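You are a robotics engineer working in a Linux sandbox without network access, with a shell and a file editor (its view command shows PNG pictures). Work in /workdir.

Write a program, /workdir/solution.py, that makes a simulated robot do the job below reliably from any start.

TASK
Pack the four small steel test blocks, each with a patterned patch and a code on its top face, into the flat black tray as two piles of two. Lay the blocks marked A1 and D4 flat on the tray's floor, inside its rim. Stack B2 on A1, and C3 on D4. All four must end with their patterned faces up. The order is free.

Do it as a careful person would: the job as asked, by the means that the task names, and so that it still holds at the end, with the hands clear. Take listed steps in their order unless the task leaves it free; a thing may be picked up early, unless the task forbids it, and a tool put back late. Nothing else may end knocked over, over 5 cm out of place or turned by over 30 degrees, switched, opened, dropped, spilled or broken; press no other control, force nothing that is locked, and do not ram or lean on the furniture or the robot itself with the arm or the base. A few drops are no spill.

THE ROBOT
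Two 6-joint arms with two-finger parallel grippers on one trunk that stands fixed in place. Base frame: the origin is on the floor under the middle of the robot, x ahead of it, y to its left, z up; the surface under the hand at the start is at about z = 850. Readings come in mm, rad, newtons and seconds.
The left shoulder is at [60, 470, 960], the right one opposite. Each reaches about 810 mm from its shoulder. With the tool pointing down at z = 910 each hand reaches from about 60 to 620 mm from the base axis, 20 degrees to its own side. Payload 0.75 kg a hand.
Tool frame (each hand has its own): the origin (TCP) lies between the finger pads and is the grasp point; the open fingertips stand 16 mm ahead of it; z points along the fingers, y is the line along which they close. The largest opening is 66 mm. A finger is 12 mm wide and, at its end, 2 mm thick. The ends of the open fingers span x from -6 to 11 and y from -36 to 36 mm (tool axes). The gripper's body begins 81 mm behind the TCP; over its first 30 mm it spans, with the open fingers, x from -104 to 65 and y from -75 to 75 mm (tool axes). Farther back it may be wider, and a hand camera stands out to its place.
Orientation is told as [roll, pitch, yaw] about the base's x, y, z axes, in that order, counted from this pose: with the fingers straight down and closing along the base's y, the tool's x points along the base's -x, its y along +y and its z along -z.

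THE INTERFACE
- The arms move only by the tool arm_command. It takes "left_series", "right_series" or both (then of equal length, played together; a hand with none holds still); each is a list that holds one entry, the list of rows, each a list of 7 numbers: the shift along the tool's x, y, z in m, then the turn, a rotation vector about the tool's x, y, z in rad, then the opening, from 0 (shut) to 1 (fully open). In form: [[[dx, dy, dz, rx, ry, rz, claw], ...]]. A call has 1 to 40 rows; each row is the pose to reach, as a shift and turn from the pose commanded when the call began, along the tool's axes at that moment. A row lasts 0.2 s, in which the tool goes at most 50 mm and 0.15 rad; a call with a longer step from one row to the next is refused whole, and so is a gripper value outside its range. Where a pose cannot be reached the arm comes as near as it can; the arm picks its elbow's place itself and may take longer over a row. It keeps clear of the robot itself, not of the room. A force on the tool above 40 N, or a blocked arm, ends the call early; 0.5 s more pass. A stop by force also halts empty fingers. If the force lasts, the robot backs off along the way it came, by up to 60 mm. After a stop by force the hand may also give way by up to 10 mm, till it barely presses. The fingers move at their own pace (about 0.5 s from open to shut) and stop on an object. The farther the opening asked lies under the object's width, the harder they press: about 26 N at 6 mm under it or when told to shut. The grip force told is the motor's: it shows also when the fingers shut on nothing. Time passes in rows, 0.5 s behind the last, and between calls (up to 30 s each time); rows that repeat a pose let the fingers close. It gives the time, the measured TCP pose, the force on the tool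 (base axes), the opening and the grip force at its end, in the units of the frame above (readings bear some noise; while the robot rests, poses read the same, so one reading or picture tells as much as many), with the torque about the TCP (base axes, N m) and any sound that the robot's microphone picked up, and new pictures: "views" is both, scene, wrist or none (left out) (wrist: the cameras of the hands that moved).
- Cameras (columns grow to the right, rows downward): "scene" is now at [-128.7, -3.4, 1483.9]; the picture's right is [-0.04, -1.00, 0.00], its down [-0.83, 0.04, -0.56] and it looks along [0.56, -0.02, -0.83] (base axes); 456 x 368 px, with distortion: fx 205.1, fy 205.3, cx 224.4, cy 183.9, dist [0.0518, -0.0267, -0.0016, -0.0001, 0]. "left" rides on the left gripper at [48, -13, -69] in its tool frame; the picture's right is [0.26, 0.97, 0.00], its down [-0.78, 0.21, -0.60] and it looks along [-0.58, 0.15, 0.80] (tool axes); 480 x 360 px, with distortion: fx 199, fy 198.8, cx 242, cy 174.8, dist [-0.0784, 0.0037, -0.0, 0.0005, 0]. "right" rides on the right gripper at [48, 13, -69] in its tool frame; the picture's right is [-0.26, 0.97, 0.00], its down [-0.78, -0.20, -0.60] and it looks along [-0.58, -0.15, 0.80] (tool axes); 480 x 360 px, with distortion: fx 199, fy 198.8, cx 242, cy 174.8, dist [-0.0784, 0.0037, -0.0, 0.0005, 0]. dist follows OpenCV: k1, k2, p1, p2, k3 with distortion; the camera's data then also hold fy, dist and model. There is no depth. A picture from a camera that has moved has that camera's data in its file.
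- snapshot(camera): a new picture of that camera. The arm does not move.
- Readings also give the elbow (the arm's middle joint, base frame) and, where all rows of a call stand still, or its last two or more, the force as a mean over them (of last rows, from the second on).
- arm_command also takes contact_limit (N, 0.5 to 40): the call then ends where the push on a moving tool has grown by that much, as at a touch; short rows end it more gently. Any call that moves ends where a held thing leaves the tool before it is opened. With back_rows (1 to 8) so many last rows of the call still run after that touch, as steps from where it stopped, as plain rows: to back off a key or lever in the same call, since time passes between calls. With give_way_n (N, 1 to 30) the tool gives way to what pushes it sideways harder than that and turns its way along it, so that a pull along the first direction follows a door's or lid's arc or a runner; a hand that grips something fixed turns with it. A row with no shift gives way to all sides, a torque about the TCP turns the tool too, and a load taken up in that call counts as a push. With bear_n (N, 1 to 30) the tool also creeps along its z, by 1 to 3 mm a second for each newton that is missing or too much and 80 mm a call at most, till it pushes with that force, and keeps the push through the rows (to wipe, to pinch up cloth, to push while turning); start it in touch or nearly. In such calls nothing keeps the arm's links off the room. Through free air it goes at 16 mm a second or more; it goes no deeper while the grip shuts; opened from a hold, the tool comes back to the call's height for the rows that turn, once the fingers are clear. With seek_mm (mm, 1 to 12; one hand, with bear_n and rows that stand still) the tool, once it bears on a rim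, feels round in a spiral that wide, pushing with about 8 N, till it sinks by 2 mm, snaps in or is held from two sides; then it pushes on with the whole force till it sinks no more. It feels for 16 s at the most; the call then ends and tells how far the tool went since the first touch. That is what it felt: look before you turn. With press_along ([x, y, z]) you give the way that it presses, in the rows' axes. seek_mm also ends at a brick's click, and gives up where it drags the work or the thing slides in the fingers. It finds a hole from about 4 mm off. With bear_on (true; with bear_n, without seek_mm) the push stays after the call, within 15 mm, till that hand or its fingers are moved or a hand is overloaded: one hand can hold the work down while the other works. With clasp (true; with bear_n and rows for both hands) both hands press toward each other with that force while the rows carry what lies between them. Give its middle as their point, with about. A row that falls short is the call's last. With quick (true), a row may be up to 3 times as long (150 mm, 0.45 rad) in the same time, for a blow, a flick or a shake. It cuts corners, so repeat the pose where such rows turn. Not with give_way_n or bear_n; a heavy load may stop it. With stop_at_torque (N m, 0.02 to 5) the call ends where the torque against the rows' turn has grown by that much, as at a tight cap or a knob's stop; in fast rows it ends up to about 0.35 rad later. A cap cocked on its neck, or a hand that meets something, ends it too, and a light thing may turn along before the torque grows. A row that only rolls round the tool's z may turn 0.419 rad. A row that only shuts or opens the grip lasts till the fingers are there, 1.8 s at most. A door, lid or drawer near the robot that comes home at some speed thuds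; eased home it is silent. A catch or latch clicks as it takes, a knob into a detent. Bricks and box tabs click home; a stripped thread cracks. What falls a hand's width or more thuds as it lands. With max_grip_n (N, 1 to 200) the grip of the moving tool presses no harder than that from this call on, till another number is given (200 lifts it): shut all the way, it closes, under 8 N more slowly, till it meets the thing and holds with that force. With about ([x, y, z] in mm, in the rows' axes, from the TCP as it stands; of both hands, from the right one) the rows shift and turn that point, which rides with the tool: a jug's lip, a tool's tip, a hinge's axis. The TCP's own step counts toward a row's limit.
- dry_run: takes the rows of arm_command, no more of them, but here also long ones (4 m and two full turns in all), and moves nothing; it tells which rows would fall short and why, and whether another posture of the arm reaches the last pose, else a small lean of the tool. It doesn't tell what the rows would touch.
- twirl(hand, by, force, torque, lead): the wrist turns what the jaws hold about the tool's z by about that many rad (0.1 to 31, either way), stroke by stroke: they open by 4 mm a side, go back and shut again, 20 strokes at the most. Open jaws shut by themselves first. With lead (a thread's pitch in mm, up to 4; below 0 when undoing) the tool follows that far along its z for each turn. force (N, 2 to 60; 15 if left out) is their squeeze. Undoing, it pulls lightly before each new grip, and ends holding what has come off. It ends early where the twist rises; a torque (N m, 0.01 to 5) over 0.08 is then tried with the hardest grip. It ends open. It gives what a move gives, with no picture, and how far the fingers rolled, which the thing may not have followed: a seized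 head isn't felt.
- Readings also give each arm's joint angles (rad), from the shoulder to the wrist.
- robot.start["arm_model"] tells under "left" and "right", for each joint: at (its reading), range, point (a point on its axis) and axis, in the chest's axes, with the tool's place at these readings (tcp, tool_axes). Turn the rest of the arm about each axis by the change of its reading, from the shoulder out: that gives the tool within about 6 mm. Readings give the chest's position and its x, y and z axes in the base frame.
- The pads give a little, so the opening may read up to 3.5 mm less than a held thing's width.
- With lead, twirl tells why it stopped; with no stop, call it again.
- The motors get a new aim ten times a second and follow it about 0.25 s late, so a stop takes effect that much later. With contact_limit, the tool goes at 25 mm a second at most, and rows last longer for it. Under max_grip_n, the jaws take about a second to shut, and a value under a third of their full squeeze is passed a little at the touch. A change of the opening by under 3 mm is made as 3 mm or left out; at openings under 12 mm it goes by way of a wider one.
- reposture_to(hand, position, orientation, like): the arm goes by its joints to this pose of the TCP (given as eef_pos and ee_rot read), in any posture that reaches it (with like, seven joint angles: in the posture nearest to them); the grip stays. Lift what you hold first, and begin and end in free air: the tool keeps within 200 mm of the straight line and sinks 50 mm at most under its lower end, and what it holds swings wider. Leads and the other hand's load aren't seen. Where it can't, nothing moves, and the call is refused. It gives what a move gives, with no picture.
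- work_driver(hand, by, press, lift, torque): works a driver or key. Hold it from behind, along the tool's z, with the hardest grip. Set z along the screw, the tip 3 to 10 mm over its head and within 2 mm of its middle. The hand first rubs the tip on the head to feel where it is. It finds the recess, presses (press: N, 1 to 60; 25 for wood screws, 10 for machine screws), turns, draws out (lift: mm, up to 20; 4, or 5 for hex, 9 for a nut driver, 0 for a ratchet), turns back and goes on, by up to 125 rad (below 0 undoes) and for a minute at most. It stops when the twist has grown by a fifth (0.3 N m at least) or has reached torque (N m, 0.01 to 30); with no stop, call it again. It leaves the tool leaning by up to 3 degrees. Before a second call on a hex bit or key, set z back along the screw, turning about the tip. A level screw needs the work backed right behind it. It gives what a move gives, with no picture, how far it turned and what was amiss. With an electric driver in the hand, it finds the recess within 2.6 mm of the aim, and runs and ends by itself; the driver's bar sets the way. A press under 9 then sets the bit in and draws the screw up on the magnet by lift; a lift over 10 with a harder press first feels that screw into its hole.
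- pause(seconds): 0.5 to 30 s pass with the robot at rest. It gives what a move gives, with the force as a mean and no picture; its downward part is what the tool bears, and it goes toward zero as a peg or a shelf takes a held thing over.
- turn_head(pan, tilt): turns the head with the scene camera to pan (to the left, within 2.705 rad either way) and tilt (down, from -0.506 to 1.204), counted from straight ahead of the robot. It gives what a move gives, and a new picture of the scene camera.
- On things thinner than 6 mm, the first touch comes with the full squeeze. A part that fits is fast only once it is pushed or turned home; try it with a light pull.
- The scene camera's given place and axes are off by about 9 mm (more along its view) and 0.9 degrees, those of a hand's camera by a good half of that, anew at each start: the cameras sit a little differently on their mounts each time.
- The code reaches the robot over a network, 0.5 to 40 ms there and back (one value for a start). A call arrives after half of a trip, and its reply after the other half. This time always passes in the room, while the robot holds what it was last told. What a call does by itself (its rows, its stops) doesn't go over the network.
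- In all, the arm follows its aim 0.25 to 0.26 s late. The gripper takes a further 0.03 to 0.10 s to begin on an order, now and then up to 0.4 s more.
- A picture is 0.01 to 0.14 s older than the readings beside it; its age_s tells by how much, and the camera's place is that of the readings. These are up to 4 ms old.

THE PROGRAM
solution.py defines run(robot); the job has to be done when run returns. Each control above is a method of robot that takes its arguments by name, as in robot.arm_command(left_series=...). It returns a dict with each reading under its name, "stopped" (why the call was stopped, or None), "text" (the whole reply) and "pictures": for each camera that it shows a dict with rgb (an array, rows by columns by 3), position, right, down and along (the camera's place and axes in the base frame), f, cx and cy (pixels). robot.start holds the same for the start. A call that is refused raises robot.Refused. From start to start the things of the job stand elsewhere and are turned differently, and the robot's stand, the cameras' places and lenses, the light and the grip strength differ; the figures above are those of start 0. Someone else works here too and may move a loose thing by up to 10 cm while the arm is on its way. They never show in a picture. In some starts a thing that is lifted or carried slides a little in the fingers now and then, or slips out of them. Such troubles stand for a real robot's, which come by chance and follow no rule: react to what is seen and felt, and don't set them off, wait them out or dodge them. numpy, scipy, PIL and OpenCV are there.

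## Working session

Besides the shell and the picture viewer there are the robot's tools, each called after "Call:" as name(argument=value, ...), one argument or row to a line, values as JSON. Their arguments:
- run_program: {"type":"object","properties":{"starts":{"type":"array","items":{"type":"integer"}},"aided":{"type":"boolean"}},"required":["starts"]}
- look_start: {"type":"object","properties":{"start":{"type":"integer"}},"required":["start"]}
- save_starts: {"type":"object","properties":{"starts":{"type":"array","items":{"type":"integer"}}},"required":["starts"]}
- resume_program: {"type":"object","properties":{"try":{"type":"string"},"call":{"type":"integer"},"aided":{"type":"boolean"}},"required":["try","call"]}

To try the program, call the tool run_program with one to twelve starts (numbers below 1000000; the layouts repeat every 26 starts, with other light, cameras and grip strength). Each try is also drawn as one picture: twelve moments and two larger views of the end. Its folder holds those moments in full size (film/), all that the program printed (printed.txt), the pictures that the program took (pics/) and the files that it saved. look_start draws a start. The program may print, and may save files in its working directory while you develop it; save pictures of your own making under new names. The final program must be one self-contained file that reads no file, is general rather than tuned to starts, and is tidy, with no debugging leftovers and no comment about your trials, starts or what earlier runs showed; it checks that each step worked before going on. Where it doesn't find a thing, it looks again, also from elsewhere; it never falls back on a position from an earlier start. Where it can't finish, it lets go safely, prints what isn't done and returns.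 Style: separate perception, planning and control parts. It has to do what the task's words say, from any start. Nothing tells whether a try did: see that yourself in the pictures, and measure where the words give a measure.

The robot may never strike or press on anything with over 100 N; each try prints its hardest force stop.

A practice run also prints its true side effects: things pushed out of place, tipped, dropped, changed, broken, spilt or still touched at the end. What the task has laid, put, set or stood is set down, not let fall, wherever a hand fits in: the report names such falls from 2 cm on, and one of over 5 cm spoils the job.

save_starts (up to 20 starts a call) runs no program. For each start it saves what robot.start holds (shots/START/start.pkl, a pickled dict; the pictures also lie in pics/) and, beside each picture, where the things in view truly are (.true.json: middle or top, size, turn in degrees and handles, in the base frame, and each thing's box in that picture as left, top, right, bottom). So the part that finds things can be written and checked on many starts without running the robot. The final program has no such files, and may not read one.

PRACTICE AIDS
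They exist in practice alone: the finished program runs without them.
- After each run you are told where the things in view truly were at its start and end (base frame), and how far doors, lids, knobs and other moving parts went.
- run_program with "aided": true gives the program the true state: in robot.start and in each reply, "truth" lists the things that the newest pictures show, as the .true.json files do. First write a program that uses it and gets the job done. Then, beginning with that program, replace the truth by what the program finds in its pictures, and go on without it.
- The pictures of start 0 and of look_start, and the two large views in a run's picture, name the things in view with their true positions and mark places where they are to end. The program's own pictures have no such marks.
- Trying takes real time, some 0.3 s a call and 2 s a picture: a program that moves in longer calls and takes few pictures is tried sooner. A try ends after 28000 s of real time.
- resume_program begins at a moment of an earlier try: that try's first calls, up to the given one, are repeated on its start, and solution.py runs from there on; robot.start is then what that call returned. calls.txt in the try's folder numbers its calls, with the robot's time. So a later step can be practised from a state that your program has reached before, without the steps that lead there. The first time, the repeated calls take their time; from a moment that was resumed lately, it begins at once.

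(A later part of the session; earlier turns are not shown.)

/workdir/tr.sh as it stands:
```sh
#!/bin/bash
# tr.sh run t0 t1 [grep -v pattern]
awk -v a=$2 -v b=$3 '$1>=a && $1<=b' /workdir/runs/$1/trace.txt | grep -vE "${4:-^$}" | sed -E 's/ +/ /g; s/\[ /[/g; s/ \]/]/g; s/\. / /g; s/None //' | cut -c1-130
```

```bash
cd /workdir && cat src/30_control.py
```

```text
# ----------------------------------------------------------------------------------- control

SAFE_HEIGHT = TABLE_Z + 85.0
HELD_WIDTH = (35.0, 44.0)
# From farther away a block's height and tilt are not seen well.
NEAR = 250.0
MOST_STEPS = 30


class Trouble(Exception):
    """A step did not work; the job goes on after a new look."""


class Unfinished(Exception):
    """The job cannot be finished."""


class Hand(Arm):
    """Moves one arm against the friction of its joints, and looks through its camera.

    `goal` is the reading that the last move was to end at, `aim` the pose that the motors were given for it.
    """

    def __init__(self, robot, side):
        super().__init__(side)
        self.robot = robot
        self.opening = FULL_OPENING
        self.loaded = False
        self.parked = False
        self.trim = np.zeros((2, 6))
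        self.read(robot.start)
        self.aim, self.goal = self.resting_aim(0.6), self.reading
        self.mount = self.reading.inv() @ camera_pose(robot.start["pictures"][side])
        self.calibrated = False

    def read(self, reply):
        axes = Rotation.from_euler("xyz", reply[f"{self.side}_ee_rot"]).as_matrix() @ FINGERS_DOWN
        self.reading = Pose(axes, np.array(reply[f"{self.side}_eef_pos"], float))
        self.width = reply[f"{self.side}_width"]

    @property
    def pose(self):
        return self.as_true(self.reading)

    def view(self, picture):
        if not self.calibrated and self.width > FULL_OPENING - 2:
            mount = calibrate_mount(picture, self.mount, self.width)
            self.mount, self.calibrated = mount or self.mount, mount is not None
        view = View(picture, self.pose @ self.mount)
        view.cover_fingers(self.pose, self.width)
        return view

    def look(self):
        return self.view(self.send([self.aim], views="wrist")["pictures"][self.side])

    def level_on(self, seen, height):
        """Corrects the hand's pose by a thing that truly lies level at this height; gives that correction."""
        tilt, before = turn_between(seen.R[:, 2], UP), self.pose
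        facing = turn(UP * self.bearing(before.p))
        self.tilt_error = facing.T @ tilt @ facing @ self.tilt_error
        self.height_error += height - (before.p + tilt @ (seen.p - before.p))[2]
        return self.pose @ before.inv()

    def friction(self, reading):
        """How far each joint's aim must lead its angle to turn it backward (first row) and forward."""
        reach, lever = apart(self.wrist(reading), (0, 0)), apart(reading.p, self.shoulder)
        band = np.array([[-3, -4 - 0.062 * reach, -14, -4, -7, -6], [3, 12 - 0.012 * reach, 7, 4, 5, 6]])
        sag = self.loaded * np.array([[0, 0.024, 0.012, 0, 0, 0], [0, 0.018, 0.008, 0, 0, 0]]) * lever
        return (band - sag) / 1000 + self.trim

    def resting_aim(self, share=1.0):
        return self.reading_at(self.joints(self.reading) + share * self.friction(self.reading).mean(0))

    def send(self, aims, **options):
        steps = []
        for start, end in zip([self.aim] + aims, aims):
            step = start.step_to(end)
            count = int(max(np.linalg.norm(step[:3]) / 45, np.linalg.norm(step[3:]) / 0.12)) + 1
            steps += [start.nudged(step * k / count) for k in range(1, count + 1)]
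        self.parked = False
        for first in range(0, len(steps), 18):
            part = steps[first:first + 18]
            rows = [np.r_[local.p / 1000, turn_vector(local.R), self.opening / FULL_OPENING].tolist()
                    for local in (self.aim.inv() @ aim for aim in part)]
            reply = self.robot.arm_command(**{f"{self.side}_series": [rows]}, **options)
            self.read(reply)
            self.aim, self.goal = (self.reading, self.reading) if reply["stopped"] else (part[-1], self.goal)
            if self.loaded and self.width < HELD_WIDTH[0]:
                self.loaded = False
                raise Trouble(f"a block slipped from the {self.side} hand")
            if reply["stopped"]:
                raise Trouble(reply["stopped"])
        return reply

    def move(self, *tools, step=30.0, onward=False):
        """Goes straight through poses, with aims that lead the joints by their friction, and learns that friction.

        A move `onward` starts from the last goal and corrects nothing, so that it is smooth and keeps a push up.
        """
        ends = [self.goal if onward else self.reading] + [self.as_read(tool) for tool in tools]
        joints = self.joints(ends[0])
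        lead, band = self.joints(self.aim) - joints, self.friction(ends[0])
        beyond = np.array([np.minimum(lead - band[0], 0), np.maximum(lead - band[1], 0)])
        aims, run = [], np.zeros(6)
        for reading in (reading for start, end in zip(ends, ends[1:]) for reading in self.path(start, end, step)):
            change = self.joints(reading) - joints
            run = change + run * (run * change > 0)
            lead = np.clip(lead + 12 * change, *(self.friction(reading) + beyond))
            parts = 1 + int(abs(change[2]) / 0.09) * (self.span(reading) > LONGEST_SPAN - 45)
            aims += [self.reading_at(joints + change * k / parts + lead) for k in range(1, parts + 1)]
            joints = joints + change
        self.goal = ends[-1]
        self.send(aims)
        if not onward:
            error = self.joints(self.aim) - self.joints(self.reading) - self.friction(self.reading)
            self.trim += 0.4 * np.clip(error, -0.015, 0.015) * np.array([run < -0.02, run > 0.02])

    def reach(self, tool, tolerance):
        """Moves till the readings tell that the tool is there."""
        for _ in range(3):
            self.move(tool, step=20.0)
            error = self.pose.step_to(tool)
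            if np.linalg.norm(error[:3]) < tolerance and np.linalg.norm(error[3:]) < 0.03:
                break

    def touch_down(self, deepest):
        """Sinks in small steps till the tool follows no more; False if it gets that deep freely."""
        heights = [self.pose.p[2]]
        while heights[-1] > deepest:
            self.move(self.as_true(self.goal).shifted(-2.5 * UP), onward=True)
            heights.append(self.pose.p[2])
            if len(heights) > 2 and heights[-3] - heights[-1] < 1.8 and self.reading.p[2] > self.goal.p[2] + 3:
                return True
        return False

    def set_opening(self, opening):
        self.opening = opening
        self.send([self.aim])

    def shut_on_block(self):
        self.set_opening(0.0)
        self.loaded = HELD_WIDTH[0] < self.width < HELD_WIDTH[1]
        return self.loaded

    def let_go(self, opening):
        """Stops pressing, then opens."""
        self.goal = self.reading
        self.send([self.resting_aim()])
        self.loaded = False
        self.set_opening(opening)

    def withdraw(self):
        """Takes the empty hand up to where it can travel."""
        if self.pose.p[2] < SAFE_HEIGHT - 10:
            if self.opening == 0 and self.width > HELD_WIDTH[0]:
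                self.let_go(min(FULL_OPENING, self.width + 10))
            self.move(self.backed(self.pose, 35.0), step=15.0)
            self.opening = FULL_OPENING
            self.move(self.backed(self.pose, max(0.0, SAFE_HEIGHT - self.pose.p[2]) / -self.pose.R[2, 2]))
        self.opening = FULL_OPENING

    def park(self):
        if not self.parked:
            self.withdraw()
            self.move(self.parking(), step=40.0)
            self.parked = True


class Job:
    """Finds the things, takes the blocks to their goals one by one and checks each step by sight."""

    def __init__(self, robot):
        self.robot = robot
        self.hands = [Hand(robot, side) for side in SHOULDERS]
        self.scene = Scene(self.hands)

    def make_way(self, hand):
        for other in self.hands:
            if other is not hand:
                other.park()
        hand.withdraw()

    def nearer_hand(self, spot):
        return min(self.hands, key=lambda hand: apart(hand.shoulder, spot))

    def sight_tray(self, view, spot):
        """The tray in a view of this spot, or None; it is sought anew only where it is missed."""
        scene = self.scene
        distance = apart(scene.tray.p, spot) if scene.tray_found else 0.0
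        if distance > 170:
            return None
        for code in scene.packed:
            view.cover_block(code, scene.blocks[code])
        return (scene.tray and refit_tray(view, scene.tray)) or (find_tray(view, spot, 300) if distance < 110 else None)

    def sight_blocks(self, view, spot, tilted):
        """The blocks round a spot. One whose code is not legible gets that of the known block at its place."""
        scene = self.scene
        borne = [STACKED_ON[code] for code in STACKED_ON if code in scene.packed]
        fits = [refit_block(view, code, pose) for code, pose in scene.blocks.items()
                if code not in borne and apart(pose.p, spot) < 50]
        fits = distinct(fits + find_blocks(view, spot, tilted))
        for fit in fits:
            if fit.code is None and fit.distance < NEAR:
                fit.code = scene.code_at(fit.pose)
            view.cover_block(fit.code, fit.pose)
        return [fit for fit in fits if fit.code or not scene.code_at(fit.pose)]

    def observe(self, hand, spot, view=None, tilted=False):
        """Enters what a hand's camera shows round a spot; gives the codes of the blocks that it shows."""
        scene, view = self.scene, view or hand.look()
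        fits, tray = self.sight_blocks(view, spot, tilted), self.sight_tray(view, spot)
        if tray:
            scene.move_tray(laid_flat(tray.pose))
        resting = [scene.lies_on_table(fit.code, fit.pose) for fit in fits]
        level = [(fit.pose, TABLE_Z + face_height(fit.code)) for fit, rests in zip(fits, resting) if rests and fit.distance < NEAR]
        level += [(tray.pose, TABLE_Z)] if tray else []
        fix = hand.level_on(*min(level, key=lambda thing: apart(thing[0].p, spot))) if level else Pose.flat()
        eye = fix(view.pose.p)
        if tray:
            scene.move_tray(brought_to(TABLE_Z, fix @ tray.pose, eye))
        for fit, rests in zip(fits, resting):
            pose = fix @ fit.pose
            if rests:
                pose = brought_to(TABLE_Z + face_height(fit.code), pose, eye)
            elif tray:
                pose = scene.tray @ facing_like(scene.tray, tray.pose).inv() @ fit.pose
            scene.note(fit.code, pose, bool(tray) and fit.distance < NEAR)
        if scene.tray_found and not tray and apart(scene.tray.p, spot) < 60:
            scene.lose_tray()
        return {fit.code for fit in fits}

    def look_at(self, spot, distance, tilted=False):
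        hand = self.nearer_hand(spot)
        self.make_way(hand)
        hand.move(hand.vantage(spot, distance), step=40.0)
        return self.observe(hand, spot, tilted=tilted)

    def search(self):
        """Looks where missing things were last seen, then all over the table, till all are found."""
        scene = self.scene
        spots = [scene.last_seen[name] + shift for name in scene.missing() if name in scene.last_seen
                 for shift in ([0, 0, 0], [-70, 0, 0], [70, 0, 0])]
        spots = [(spot, 150.0) for spot in spots] + [(spot, 190.0) for spot in search_order(spots)]
        spots += [(spot + [-55, -100, 0], 140.0) for spot in search_order([])]
        for spot, distance in spots:
            tilted = any(code in scene.last_seen for code in scene.missing())
            for pose in list(scene.unread):
                if scene.missing() and any(pose is other for other in scene.unread):
                    self.look_at(pose.p, 90.0, tilted)
                    scene.unread = [other for other in scene.unread if apart(other.p, pose.p) > 28]
            if scene.missing():
                self.look_at(spot, distance, tilted)
        scene.unread = []
        if scene.missing():
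            raise Unfinished("not found: " + ", ".join(scene.missing()))

    def close_in(self, code, plan):
        """Brings the open hand to just above its pose on a block, correcting by sight."""
        scene, hand, planned = self.scene, plan.arm, self.scene.blocks[code]
        self.make_way(hand)
        for distance in (90.0, 30.0, 30.0, 30.0):
            block = scene.blocks[code]
            hand.move(hand.backed(plan.tool(block), distance), step=40.0 if distance > 30 else 20.0)
            if code not in self.observe(hand, block.p, tilted=block.tilt > 0.06):
                scene.forget(code)
                raise Trouble(f"{code} is not where it was seen")
            block = scene.blocks[code]
            change = planned.step_to(block)
            if (code in scene.packed or np.linalg.norm(change[:3]) > 28 or np.linalg.norm(change[3:]) > 0.3
                    or plan.effort(block, 6) == np.inf):
                raise Trouble(f"{code} lies otherwise than planned for")
            error = hand.pose.step_to(hand.backed(plan.tool(block), 30.0))
            if np.linalg.norm(error[:3]) < 9 and np.linalg.norm(error[3:]) < 0.1:
                return
        raise Trouble(f"the hand does not come to rest over {code}")

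    def take(self, code, grip):
        scene, hand = self.scene, grip.arm
        self.close_in(code, grip)
        tool = grip.tool(scene.blocks[code])
        opening = widest_opening(tool, scene.boxes([code]))
        if not opening:
            raise Trouble(f"the fingers have no room beside {code}")
        if opening < FULL_OPENING:
            hand.set_opening(opening)
        hand.reach(tool.shifted(-10 * tool.R[:, 2]), 3.0)
        hand.reach(tool, 2.0)
        scene.forget(code)
        if not hand.shut_on_block():
            raise Trouble(f"the grip on {code} failed")

    def carry(self, code, grip, place):
        """Takes the held block to above a place, clear of all that lies on the way."""
        hand = grip.arm
        readings = hand.path(hand.reading, hand.as_read(grip.tool(place)), 26.0)
        way = [hand.as_true(reading) @ grip.held for reading in [hand.reading] + readings]
        heights = carry_heights(np.array([block.p for block in way]), self.scene.boxes()) + face_height(code)
        tools = [grip.tool(Pose.flat(*block.p[:2], height, block.yaw)) for block, height in zip(way, heights)]
        if way[0].p[2] < heights[0] - 8:
            hand.move(tools[0], step=15.0)
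        hand.move(*tools[1:])

    def look_past_load(self, code, grip):
        """A view with the held block masked; the grip is corrected by where that block is seen."""
        hand = grip.arm
        view = hand.look()
        grip.held = fit_held_block(view, code, hand.pose, grip.held) or grip.held
        view.cover_block(code, hand.pose @ grip.held)
        return view

    def sight_goal(self, code, grip, view):
        """Places the tray and its contents anew, by the lower block if there is one; False if they do not show."""
        scene, hand, base = self.scene, grip.arm, STACKED_ON.get(code)
        under = base and refit_block(view, base, scene.blocks[base])
        tray = self.sight_tray(view, hand.pose.p)
        if under:
            known = scene.blocks[base].levelled()
            fix = hand.level_on(under.pose, known.p[2])
            seen = (fix @ under.pose).levelled()
            scene.move_tray(seen @ known.inv() @ scene.tray)
            if tray and apart(scene.tray.p, fix(tray.pose.p)) > 9:
                scene.move_tray(laid_flat(fix @ tray.pose))
                scene.note(base, seen, True)
        elif tray:
            scene.move_tray(laid_flat(hand.level_on(tray.pose, TABLE_Z) @ tray.pose))
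        return bool(under if base else tray)

    def line_up(self, code, grip, place):
        """Carries a block to beside its goal, from where the camera sees that; gives the goal as it is seen."""
        scene, hand, misses = self.scene, grip.arm, 0
        for _ in range(5):
            shifts = [shift for shift in viewing_shifts(scene, code, grip, place) if grip.effort(place.shifted(shift), 6) < np.inf]
            shift = shifts[misses % len(shifts)] if shifts else 0.0
            self.carry(code, grip, place.shifted(shift))
            sighted = self.sight_goal(code, grip, self.look_past_load(code, grip))
            goals = [goal for goal, _ in scene.free_goals(code)]
            place = min(goals, key=lambda goal: np.linalg.norm(goal.step_to(place) * [1, 1, 1, 200, 200, 200]), default=None)
            if place is None or grip.effort(place, 6) == np.inf:
                raise Trouble(f"the goal of {code} is not free or beyond reach")
            if sighted and apart((hand.pose @ grip.held).p, place.p + shift) < 14:
                return place
            misses += not sighted
        scene.lose_tray()
        scene.forget(STACKED_ON.get(code))
        raise Trouble(f"the goal of {code} does not show")

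    def set_down(self, code, grip, place, doubt):
        """Lowers the held block till it is borne and lets go; `doubt` is how far the height may be off."""
        hand, tool = grip.arm, grip.tool(place)
        hand.reach(tool.shifted(UP * (doubt + 15)), 3.0)
        hand.move(tool.shifted(UP * doubt), step=10.0)
        if not hand.touch_down(tool.p[2] - doubt - 3) or hand.pose.p[2] > tool.p[2] + doubt:
            raise Trouble(f"{code} was not borne at the expected height")
        self.scene.blocks[code] = place
        hand.let_go(min(60.0, widest_opening(tool, self.scene.boxes([code, STACKED_ON.get(code)])) or OPENINGS[-1]))

    def deliver(self, move):
        """Puts the held block at its place or, where that fails again and again, aside."""
        scene, code, grip, hand = self.scene, move.code, replace(move.grip), move.grip.arm
        for attempt in range(6):
            try:
                if move.final:
                    return self.set_down(code, grip, self.line_up(code, grip, move.place), 5.0)
                self.carry(code, grip, move.place)
                self.look_past_load(code, grip)
                return self.set_down(code, grip, move.place, 12.0)
            except Trouble as trouble:
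                scene.last_seen[code] = laid_flat(hand.pose).p
                if not hand.loaded:
                    raise
                print(trouble)
            scene.failures.append((hand, grip.tool(move.place)))
            move = plan_move(scene, code, hand.pose, [grip], aside=attempt > 1 or not scene.tray_found) or plan_move(
                scene, code, hand.pose, [grip], aside=True) or move
        raise Unfinished(f"no place found for {code}")

    def check_place(self, hand, code):
        """Draws the hand back and looks how the block has come to lie."""
        spot, tool = self.scene.blocks[code].p, hand.pose
        hand.move(hand.backed(tool, 35.0), step=15.0)
        hand.opening = FULL_OPENING
        hand.move(hand.backed(tool, 110.0))
        if code not in self.observe(hand, spot):
            self.scene.forget(code)

    def slide(self, slide):
        scene, code, hand = self.scene, slide.code, slide.arm
        self.close_in(code, slide)
        block = scene.blocks[code]
        tools = [slide.tool(block, drawn) for drawn in np.arange(0, slide.length + 1, 10.0)]
        hand.set_opening(HOOK_OPENING)
        hand.reach(tools[0].shifted(UP * 10), 3.0)
        scene.forget(code)
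        scene.last_seen[code] = block.p - slide.ahead * slide.length
        hand.move(tools[0], step=10.0)
        hand.move(*(tool.shifted(-UP * slide.depth) for tool in tools), step=12.0, onward=True)
        hand.move(tools[-1].shifted(UP * 15 + slide.ahead * 6 * slide.hooked), step=10.0, onward=True)

    def advance(self):
        """Makes one move or slide; a way of taking a block that fails is avoided from then on."""
        scene, plan = self.scene, plan_step(self.scene)
        if plan is None:
            raise Unfinished("no way found to take the next block")
        means = plan if isinstance(plan, Slide) else plan.grip
        tool = means.tool(scene.blocks[plan.code])
        try:
            if means is plan:
                return self.slide(plan)
            self.take(plan.code, means)
        except Trouble:
            scene.failures.append((means.arm, tool))
            raise
        self.deliver(plan)
        return self.check_place(means.arm, plan.code)

    def confirm(self):
        """A last look at both piles."""
        scene = self.scene
        seen = self.look_at(scene.tray.p + UP * 30, 110.0)
        for code in STACKED_ON:
            if code not in seen and code not in self.look_at(scene.blocks[code].p, 90.0):
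                scene.forget(code)
        return not scene.undone() and scene.tray_found

    def pack(self):
        for hand in self.hands:
            self.observe(hand, hand.pose.p + [100, 0, 0], hand.view(self.robot.start["pictures"][hand.side]))
        for _ in range(MOST_STEPS):
            try:
                self.search()
                if self.scene.undone():
                    self.advance()
                elif self.confirm():
                    return
            except Trouble as trouble:
                print(trouble)
        raise Unfinished("too many steps failed")

    def clear_hands(self):
        """Sets down what is still held, and parks the hands."""
        for hand, _ in product(self.hands, range(3)):
            try:
                if hand.loaded:
                    hand.touch_down(TABLE_Z)
                    hand.let_go(OPENINGS[1])
                hand.park()
            except Trouble as trouble:
                print(trouble)


def run(robot):
    job = Job(robot)
    try:
        job.pack()
        print("Done: B2 lies on A1 and C3 on D4, in the tray.")
    except (Unfinished, robot.Refused) as reason:
        print(f"Not done: {', '.join(job.scene.undone())} not seen packed ({reason}).")
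    finally:
        job.clear_hands()
```

```bash
cd /workdir && ls runs | tail -5; ls runs/013_start1; cat runs/013_start1/printed.txt; cat dev/trace.py; cat dev/lib.py; cat dev/ed.py
```

```text
010_start18
011_start7
012_start7
013_start1
013_start18
calls.txt
film
film.png
pics
printed.txt
solution.py
trace.pkl
trace.txt
64s the goal of A1 does not show
139s the goal of A1 does not show
250s stopped in row 1 (right hand): the force on the tool passed its limit at 40 N (the readings are from after the stop); the commanded pose is now the measured one
372s the grip on C3 failed
472s Done: B2 lies on A1 and C3 on D4, in the tray.


# ---- development tracing (not part of the final program)
import pickle, time, traceback, functools
np.set_printoptions(precision=1, suppress=True, linewidth=200)
_T = dict(lines=[], moves=[], looks=[], last=None, truth={}, pic=0)
def _log(*a):
    _T['lines'].append(f"{_T['last']['time_s'] if _T['last'] else 0:6.1f} " + ' '.join(str(x) for x in a))
_print = print
def print(*a):
    _log('PRINT', *a); _print(f"{_T['last']['time_s']:.0f}s", *a)
def _truth(r):
    t = r.get('truth') or []
    if isinstance(t, dict): t = t['things']
    for x in t:
        if 'centre' in x and x['name'].startswith('clad'): _T['truth'][{14:'A1',15:'C3',16:'B2',17:'D4'}[int(x['size'][2])]] = x
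        elif 'centre' in x and 'tray' in x['name']: _T['truth']['tray'] = x
def _tr(k):
    x = _T['truth'].get(k); return x and (x['centre'], x['yaw'], x['tilt'])
def _ps(p): return None if p is None else f"{p.p} y{np.degrees(p.yaw):.1f} t{np.degrees(p.tilt):.1f}"
_read = Hand.read
def _r(self, reply):
    _T['last'] = reply; _truth(reply); _read(self, reply)
Hand.read = _r
_move = Hand.move
def _m(self, *tools, step=30.0, onward=False):
    before = self.reading; trim = self.trim.copy(); tool = tools[-1]
    try: _move(self, *tools, step=step, onward=onward)
    finally:
        e = tool.step_to(self.pose); F = np.array(_T['last'][self.side + '_force'])
        _T['moves'].append((self.side, self.loaded, onward, trim, *[(x.R, x.p) for x in (before, self.as_read(tool), self.aim, self.reading)]))
        _log('   move', self.side[0], 'L' * self.loaded + 'o' * onward, tool.p, 'err', e[:3], np.degrees(e[3:]), f'span {self.span(self.reading):.0f} F {np.linalg.norm(F):.0f} Fz {F[2]:.0f}')
Hand.move = _m
_send = Hand.send
def _s(self, aims, **k):
    b = self.reading; r = _send(self, aims, **k)
    if k and np.linalg.norm(b.p - self.reading.p) > 2: _log('      crept', self.reading.p - b.p)
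    return r
Hand.send = _s
_view = Hand.view
def _v(self, picture):
    v = _view(self, picture); _T['pic'] += 1
    _T['looks'].append(dict(n=_T['pic'], side=self.side, picture=picture, reading=(self.reading.R, self.reading.p), pose=(self.pose.R, self.pose.p), mount=(self.mount.R, self.mount.p), width=self.width, truth=dict(_T['truth']), t=_T['last']['time_s']))
    _log('  look', _T['pic'], self.side[0], self.pose.p, '' if self.calibrated else 'UNCALIBRATED')
    return v
Hand.view = _v
_lev = Hand.level_on
def _l(self, seen, height):
    h = self.height_error; f = _lev(self, seen, height)
    _log('    level by', np.degrees(turn_vector(f.R))[:2], f'{self.height_error - h:.1f}', 'now', np.degrees(turn_vector(self.tilt_error)), f'{self.height_error:.1f}')
    _T['looks'][-1]['level'] = (self.tilt_error.copy(), self.height_error, height)
    return f
Hand.level_on = _l
def _wrap(owner, name, before=None, after=None):
    g = globals(); f = g[name] if owner is None else getattr(owner, name)
    def w(*a, **k):
        if before: before(*a, **k)
        r = f(*a, **k)
        if after: after(r, *a, **k)
        return r
    g.__setitem__(name, w) if owner is None else setattr(owner, name, w)
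def _fs(f): return f and f"{f.code} {_ps(f.pose)} view {f.in_view.mean():.2f} agr {f.agreement:.2f}"
def _keep(key, p): _T['looks'][-1][key] = (p.R, p.p)
_wrap(Job, 'sight_blocks', before=lambda s, v, spot, t: _T['looks'][-1].update(spot=spot, tilted=t, known={k: (p.R, p.p) for k, p in s.scene.blocks.items()}), after=lambda r, *a: [_log('    block', _fs(f), 'r' * (f.legibility > .75), _tr(f.code) or '') for f in r])
_wrap(None, 'refit_block', before=lambda v, c, k: 'held' in _T['looks'][-1] and _keep('base', k), after=lambda r, v, c, k: (not r or 'held' in _T['looks'][-1]) and _log('    refit', c, _fs(r), _tr(c)))
_wrap(None, 'fit_held_block', before=lambda v, c, t, h: _keep('held', h), after=lambda r, v, c, t, h: _log('    held', *((h.step_to(r)[:3], np.degrees(h.step_to(r)[3:])) if r else [None])))
_wrap(Job, 'sight_tray', before=lambda s, *a: s.scene.tray and _keep('tray', s.scene.tray), after=lambda r, *a: r and _log('    tray', _fs(r), _tr('tray') or ''))
_wrap(Job, 'take', before=lambda s, c, g: _log('TAKE', c, g.arm.side, f'lean {np.degrees(g.held.tilt):.0f}', _ps(s.scene.blocks[c])), after=lambda r, s, c, g: _log('  taken', g.arm.pose.p, g.arm.width, _T['last'][g.arm.side + '_grasp_force'], _tr(c)))
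_wrap(Job, 'line_up', before=lambda s, c, g, p: _log('LINEUP', c, _ps(p)))
_wrap(Job, 'set_down', before=lambda s, c, g, p, d: _log('SET', c, 'final' if d < 8 else 'relay', _ps(p), 'tool', g.tool(p).p))
_wrap(Hand, 'let_go', before=lambda h, o: _log('  letgo at', h.pose.p))
_wrap(Job, 'slide', before=lambda s, p: _log('SLIDE', p.code, p.arm.side, 'hook' if p.hooked else 'press', f'lean {np.degrees(p.tool(s.scene.blocks[p.code]).tilt):.0f}', -p.length * p.ahead, _ps(s.scene.blocks[p.code])))
def _placed(r, s, hand, c):
    sc = s.scene; p = sc.blocks.get(c); ref = sc.blocks.get(STACKED_ON.get(c)) or sc.tray
    g = p and min((x for x, _ in sc.goals(c)), key=lambda g: np.linalg.norm(g.step_to(p) * [1, 1, 1, 200, 200, 200]), default=None)
    _log('PLACED', c, c in sc.packed, 'off', g and _ps(g.inv() @ p), _tr(c))
_wrap(Job, 'check_place', after=_placed)
_run = run
def run(robot):
    t0 = time.process_time()
    try: _run(robot)
    except Exception: _log(traceback.format_exc()); _print(traceback.format_exc()[-600:])
    _log('END cpu', round(time.process_time() - t0), 'looks', _T['pic'])
    open('trace.txt', 'w').write('\n'.join(_T['lines']) + '\n')
    pickle.dump({k: _T[k] for k in ('moves', 'looks')}, open('trace.pkl', 'wb'))
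import sys,pickle,re,time;sys.path.insert(0,'/workdir')
for f in('00_head','10_perception','20_planning'): exec(open(f'/workdir/src/{f}.py').read())
np.set_printoptions(precision=1,suppress=True,linewidth=170)
_C={}
def looks(d):
    if d not in _C: _C[d]=pickle.load(open(f'/workdir/runs/{d}/trace.pkl','rb'))['looks']
    return _C[d]
def view_of(L):
    tool=Pose(*L['pose']);v=View(L['picture'],tool@Pose(*L['mount']));v.cover_fingers(tool,L['width']);return v,tool
def draw(im,v,f,sil):
    O=sil(v,f.pose)
    for u,m,iv in zip(v.pixels(f.pose(O.middle)),f.matched,f.in_view):
        if np.abs(u).max()<2000: cv2.circle(im,tuple(np.round(u).astype(int)),1,(0,255,0) if m else (0,0,255) if iv else (255,128,0),-1)
def codes(d):
    out={};c=None
    for l in open(f'/workdir/runs/{d}/trace.txt'):
        m=re.search(r'(TAKE|SLIDE) (\w\w)',l)
        if m: c=m[2]
        m=re.search(r' look (\d+)',l)
        if m: out[int(m[1])]=c
    return out
def nominal(code,held):
    gs=[g for g in grips(Scene([Arm('left')]),code)]
    return min(gs,key=lambda g:np.linalg.norm(turn_vector(g.held.R@held.R.T))).held
def true_pose(k,x):
    if k=='tray': return Pose.flat(*x['centre'][:2],TABLE_Z,np.radians(x['yaw']))
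    return Pose.flat(*x['centre'][:2],x['centre'][2]+THICKNESS[k]/2-PATCH_RISE,np.radians(x['yaw'])+np.pi)
def st(t,f):
    if not f: return '---'
    s=t.step_to(f.pose);return f"{s[:3]} {np.degrees(s[3:])} v{f.in_view.mean():.2f} a{f.agreement:.2f} {f.code or ''}"
def save(ims,c=3,path='/workdir/view/a.png'):
    c=min(c,len(ims))
    while len(ims)%c: ims.append(ims[0]*0)
    cv2.imwrite(path,np.vstack([np.hstack(ims[i:i+c]) for i in range(0,len(ims),c)]))
def ed(path,*pairs):
    s=open('/workdir/'+path).read()
    for a,b in zip(pairs[::2],pairs[1::2]):
        assert s.count(a)==1,(s.count(a),a)
        s=s.replace(a,b)
    open('/workdir/'+path,'w').write(s)
def between(path,a,b,new):
    s=open('/workdir/'+path).read();i=s.index(a);j=s.index(b,i) if b else len(s)
    open('/workdir/'+path,'w').write(s[:i]+new+s[j:])
P,N,C,H='src/10_perception.py','src/20_planning.py','src/30_control.py','src/00_head.py'
```

```bash
cd /workdir && ./tr.sh 013_start1 0 140 | head -150
```

```text
 0.0 look 1 l [395.4 470.7 1036.6] 
 0.0 tray [644.1 432.1 838.1] y89.2 t1.6 view 0.77 agr 0.84 ([372.0, -262.0, 857.0], -6.0, 0)
 0.0 level by [-0 -1.6] 4.6 now [-0 -1.6 0.] 4.6
 0.0 look 2 r [322.9 -366.7 1140.6] 
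 0.0 block D4 [287.4 -421 859.7] y-130.7 t3.3 view 1.00 agr 1.00 r ([303.0, -429.0, 858.0], 51.0, 0)
 0.0 block [597.8 -444.5 845.3] y72.9 t1.4 view 1.00 agr 0.75 
 2.6 move l [300 470 1060.] err [1.4 0.8 0.2] [0.4 -0 0.4] span 385 F 13 Fz 5
 5.3 move r [581.1 -439.7 954.] err [-0.5 -0.7 -2.1] [0.3 0.3 -0.1] span 557 F 27 Fz -6
 6.1 look 3 r [581.3 -440.4 951.7] 
 6.1 block C3 [610 -439.4 859.1] y71.6 t3.7 view 1.00 agr 1.00 r ([612.0, -441.0, 857.0], -106.0, 0)
 6.1 level by [-3.5 -1.3] 3.6 now [-3.5 -1.2 0.] 3.6
 9.3 move r [465.3 -141.9 1039.1] err [0 0.5 -2.] [-0.3 0.3 0.] span 576 F 31 Fz -11
 10.1 look 4 r [465.5 -141 1037.] 
 10.1 block A1 [402.1 7 858.3] y-62.4 t1.4 view 1.00 agr 0.96 r ([396.0, 10.0, 857.0], 120.0, 0)
 11.8 move r [547.9 -162.8 1029.7] err [-0.7 1.3 -0.7] [0 0.1 -0.] span 576 F 27 Fz -8
 12.5 look 5 r [548.4 -161.7 1028.9] 
 12.5 block [677.9 -174.8 863.7] y-31.0 t0.9 view 1.00 agr 1.00 r 
 14.7 move r [639.4 -193.1 943.4] err [-1.2 2 -0.6] [0.1 0.2 0.2] span 574 F 29 Fz -5
 15.4 look 6 r [639 -191.2 942.5] 
 15.4 block [679.6 -170.5 864.] y-30.9 t0.8 view 1.00 agr 0.96 r 
 15.4 level by [-0 -0.8] -0.6 now [-3.9 -1.8 -0.] 3.0
 18.4 move r [350 -130 1040.] err [2.7 2.4 -0.9] [0.3 -0.8 -0.2] span 531 F 16 Fz 2
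 19.1 look 7 r [351.9 -127.9 1039.2] 
 22.1 move r [613.7 -175.8 1013.] err [2.1 -0.8 -0.7] [0.1 -0 -0.1] span 576 F 30 Fz -7
 22.8 look 8 r [616.4 -176.8 1012.8] 
 22.8 block [680.6 -171.4 863.5] y-30.9 t0.6 view 1.00 agr 1.00 r 
 22.8 level by [0.6 0.] 0.4 now [-3.3 -2.1 -0.] 3.4
 24.5 move r [640.4 -189.2 942.1] err [1.3 -1.3 1.3] [-0 -0.2 0.1] span 574 F 8 Fz 6
 25.2 look 9 r [642.1 -190.8 942.5] 
 25.2 block B2 [680.9 -169.7 864.7] y-31.0 t0.7 view 1.00 agr 0.98 r ([677.0, -164.0, 858.0], 151.0, 0)
 25.2 level by [-0.7 0.1] 0.2 now [-3.9 -1.7 -0.] 3.6
 25.2 TAKE A1 left lean 20 [402.3 4 862.5] y-62.4 t0.0
 35.1 move r [300 -470 1060.] err [0.7 1.7 -2.] [0 0.4 0.4] span 385 F 13 Fz 4
 38.0 move l [387.6 31.9 955.4] err [-1.3 3 -4.2] [0.7 0 0.] span 515 F 20 Fz -3
 38.8 crept [0.8 -1.7 -0.7]
 38.8 look 10 l [387.1 33.2 950.5] 
 38.8 block A1 [398.7 10.8 862.6] y-61.6 t1.0 view 1.00 agr 1.00 r ([396.0, 10.0, 857.0], 120.0, 0)
 38.8 level by [-0.1 0.9] 0.1 now [-0.9 -1.2 0.] 4.7
 41.1 move l [392 20.4 899.] err [-0.3 2.6 -5.6] [0.7 0.2 -0.1] span 509 F 7 Fz 6
 41.9 look 11 l [391.6 22.9 892.7] 
 41.9 block A1 [397.5 10.4 863.7] y-61.7 t0.1 view 1.00 agr 0.88 r ([396.0, 10.0, 857.0], 120.0, 0)
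 41.9 level by [0.1 -0.1] -1.2 now [-0.7 -1.1 0.] 3.5
 43.6 move l [395.6 14.1 880.2] err [0.2 -1.3 -0.4] [-0.1 -0.2 -0.3] span 514 F 20 Fz 1
 44.4 move l [397.2 11.1 870.9] err [1 -1.2 -0.2] [0.1 0.1 0.4] span 517 F 19 Fz 1
 45.8 taken [399.3 8.9 870.8] 39.7 28.2 ([397.0, 10.0, 857.0], 120.0, 0)
 45.8 LINEUP A1 [650.2 472 865.5] y-0.8 t0.0
 47.0 move l L [399.3 8.9 902.9] err [2.5 -1.6 1.5] [0.1 -0.3 0.] span 527 F 12 Fz -12
 52.2 move l L [632.4 464.2 902.9] err [2.8 1.2 7.6] [0.2 -0.6 0.2] span 526 F 24 Fz -4
 52.9 look 12 l [635.6 465.9 910.2] 
 52.9 held [2 0.5 -1.9] [-0.4 -0.3 -0.]
 55.0 move l L [635.7 501.8 901.7] err [1.5 -1.3 3.1] [-0.1 -0.4 0.2] span 530 F 20 Fz -4
 55.7 look 13 l [637.3 501 904.8] 
 55.7 held [0.1 -0.2 -0.] [0.9 0.1 0.4]
 57.7 move l L [635 436.8 901.7] err [1.8 -0.6 1.7] [-0.2 -0.2 0.1] span 529 F 14 Fz -2
 58.5 look 14 l [636.8 436.1 903.4] 
 58.5 held [-0.1 0 0.2] [-0.1 -0.2 -0.3]
 60.7 move l L [635 463.9 901.8] err [0.7 0.5 -1.2] [-0.1 -0.1 -0.3] span 527 F 27 Fz -4
 61.4 look 15 l [635.6 464.7 900.8] 
 61.4 held [0.2 0 -0.3] [0.4 0.3 0.1]
 63.3 move l L [635.4 501.8 901.6] err [1 0.3 2.8] [0 -0.2 0.] span 528 F 18 Fz -6
 64.0 look 16 l [636.9 502 905.8] 
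 64.0 held [-0.1 -0.1 0.1] [-0.2 -0.1 0.2]
 64.0 PRINT the goal of A1 does not show
 70.1 move l L [491.6 243.8 901.7] err [0.7 0.4 1.6] [-0 -0.2 0.2] span 442 F 18 Fz -8
 70.8 look 17 l [491.2 243.7 903.6] 
 70.8 held [-0.1 0.1 0.3] [0.4 0.3 -0.]
 70.8 SET A1 relay [490 245 862.5] y-30.0 t0.0 tool [491.3 243.8 869.9]
 72.2 move l L [491.3 243.8 896.9] err [-0.1 0.5 2.4] [-0 -0.4 0.1] span 438 F 5 Fz 4
 73.1 move l L [491.3 243.8 881.9] err [-0.3 0.4 -1.] [0.3 0.1 0.1] span 435 F 5 Fz 4
 73.9 move l Lo [491.3 243.8 879.4] err [-0.2 0.5 -1.7] [0.1 0.3 0.1] span 435 F 5 Fz 4
 74.6 move l Lo [491.3 243.8 876.9] err [0.7 0.8 -1.5] [0.2 0 0.1] span 434 F 5 Fz 4
 75.3 move l Lo [491.3 243.8 874.4] err [0.8 1 -1.7] [0.3 0.1 -0.] span 434 F 7 Fz 5
 76.1 move l Lo [491.3 243.8 871.9] err [1.6 0.7 -0.6] [0.3 0 -0.] span 434 F 8 Fz 8
 76.8 move l Lo [491.3 243.8 869.4] err [2.1 0.5 1.6] [0.1 -0.3 0.] span 434 F 14 Fz 11
 77.6 move l Lo [491.3 243.8 866.9] err [2.6 0.3 3.9] [0 -0.5 0.] span 433 F 13 Fz 12
 77.6 letgo at [493.9 244.1 870.8]
 80.6 move l [483.6 250.7 903.9] err [0.4 -0.4 -1.7] [-0.2 0 0.3] span 430 F 18 Fz -5
 81.7 move l [459.7 262.2 974.] err [-1.2 -1 0.5] [-0.1 0.3 -0.2] span 433 F 10 Fz -10
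 82.5 look 18 l [458.4 261.1 975.2] 
 82.5 block A1 [493.6 245.6 859.6] y-29.6 t0.6 view 1.00 agr 1.00 r ([491.0, 246.0, 857.0], 152.0, 0)
 82.5 level by [0.5 0.4] 3.2 now [-0.5 -0.6 0.] 6.7
 82.5 PLACED A1 False off [-154.3 -147.5 -3.] y-28.8 t0.0 ([491.0, 246.0, 857.0], 152.0, 0)
 86.6 move l [621.4 433.8 997.3] err [0.8 -0.6 -4.2] [-0.1 0.1 -0.1] span 573 F 29 Fz -8
 87.4 look 19 l [622.9 433.2 993.1] 
 90.7 move l [579.7 432 1000.] err [1.9 -0.2 -0.7] [-0.1 -0.3 -0.2] span 573 F 28 Fz 3
 91.4 look 20 l [580.5 431.7 999.7] 
 95.5 move l [665.5 435.1 989.8] err [-0.7 0.3 -2.3] [0 0.7 0.1] span 577 F 28 Fz -5
 96.2 look 21 l [665.6 435.4 988.1] 
 100.3 move l [571.1 309.1 1037.6] err [-0.7 0.2 -0.1] [0.2 0.1 0.1] span 572 F 9 Fz -9
 101.0 look 22 l [569.8 308.7 1038.4] 
 104.4 move l [631.9 318.1 1026.4] err [-1.1 -1.1 1.7] [0.1 0.1 -0.3] span 575 F 19 Fz -3
 105.1 crept [2.1 -0.4 0.6]
 105.1 look 23 l [632.9 316.6 1028.7] 
 105.1 tray [628.6 431.7 849.6] y88.3 t0.3 view 0.54 agr 0.77 ([372.0, -262.0, 857.0], -6.0, 0)
 105.1 level by [0.3 -0.] -0.1 now [-0.2 -0.5 0.] 6.6
 105.1 TAKE A1 left lean 10 [492.8 246.6 862.5] y-29.6 t0.0
 116.1 move l [480.4 253.7 958.8] err [1.1 -0.3 1.2] [-0.1 -0.6 0.1] span 479 F 22 Fz 1
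 116.8 look 24 l [480.6 253 959.6] 
 116.8 block A1 [492.3 247.7 863.8] y-29.5 t0.4 view 1.00 agr 1.00 r ([491.0, 246.0, 857.0], 152.0, 0)
 116.8 level by [0.3 0.2] -1.2 now [0 -0.2 0.] 5.4
 119.2 move l [488.6 250.1 899.7] err [1 -0.3 1.] [0.1 -0.5 -0.1] span 466 F 8 Fz 6
 119.9 look 25 l [489.7 249.9 900.2] 
 119.9 block A1 [493 247 864.] y-29.6 t0.5 view 1.00 agr 1.00 r ([491.0, 246.0, 857.0], 152.0, 0)
 119.9 level by [-0.5 -0.] -1.5 now [-0.4 -0.5 0.] 3.9
 122.0 move l [492.6 246.9 880.] err [0.6 1.7 -1.7] [0.1 0.2 0.] span 468 F 16 Fz 2
 122.7 move l [494.1 246 870.1] err [0.2 -1 1.1] [0.2 -0.2 -0.1] span 467 F 8 Fz 7
 124.1 taken [494.2 245.1 870.4] 39.7 28.2 ([491.0, 246.0, 857.0], 152.0, 0)
 124.1 LINEUP A1 [630 472.4 865.5] y-1.7 t0.0
 125.3 move l L [494.2 245.1 902.1] err [-0.3 0.5 -0.5] [0 -0.1 -0.1] span 475 F 14 Fz -14
 127.8 move l L [617.6 464.8 902.1] err [0 1.7 4.9] [0 0 0.] span 543 F 26 Fz -6
 128.6 look 26 l [618.1 466.6 907.4] 
 128.6 held [2.9 0.2 7.6] [1.3 -3.6 0.1]
 130.7 move l L [622.3 502.1 909.9] err [0.4 -0.1 0.7] [0.1 -0.3 -0.3] span 561 F 29 Fz -6
 131.5 look 27 l [622.9 502.2 910.4] 
 131.5 held [0.1 0 -0.1] [0.7 0.5 0.2]
 133.5 move l L [620.6 436.9 909.9] err [0.7 0.6 -0.5] [-0 0.1 0.1] span 560 F 8 Fz -7
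 134.2 look 28 l [621.3 437.4 909.6] 
 134.2 held [-0.1 0 0.3] [-0.4 -0.8 -0.3]
 136.1 move l L [621.4 464 910.2] err [-0.7 -0.7 0.9] [-0.1 -0.2 -0.1] span 560 F 9 Fz -6
 136.8 look 29 l [621.4 463.4 911.1] 
 136.8 held [0.1 -0 -0.2] [-0.3 0.3 0.1]
 138.7 move l L [622.3 502.1 910.] err [1.2 -0.5 0.4] [-0.1 -0.1 0.] span 562 F 28 Fz -6
 139.4 look 30 l [623.6 501.8 910.3] 
 139.4 held [0 0 -0.1] [0.8 0.5 0.2]
 139.4 PRINT the goal of A1 does not show
```

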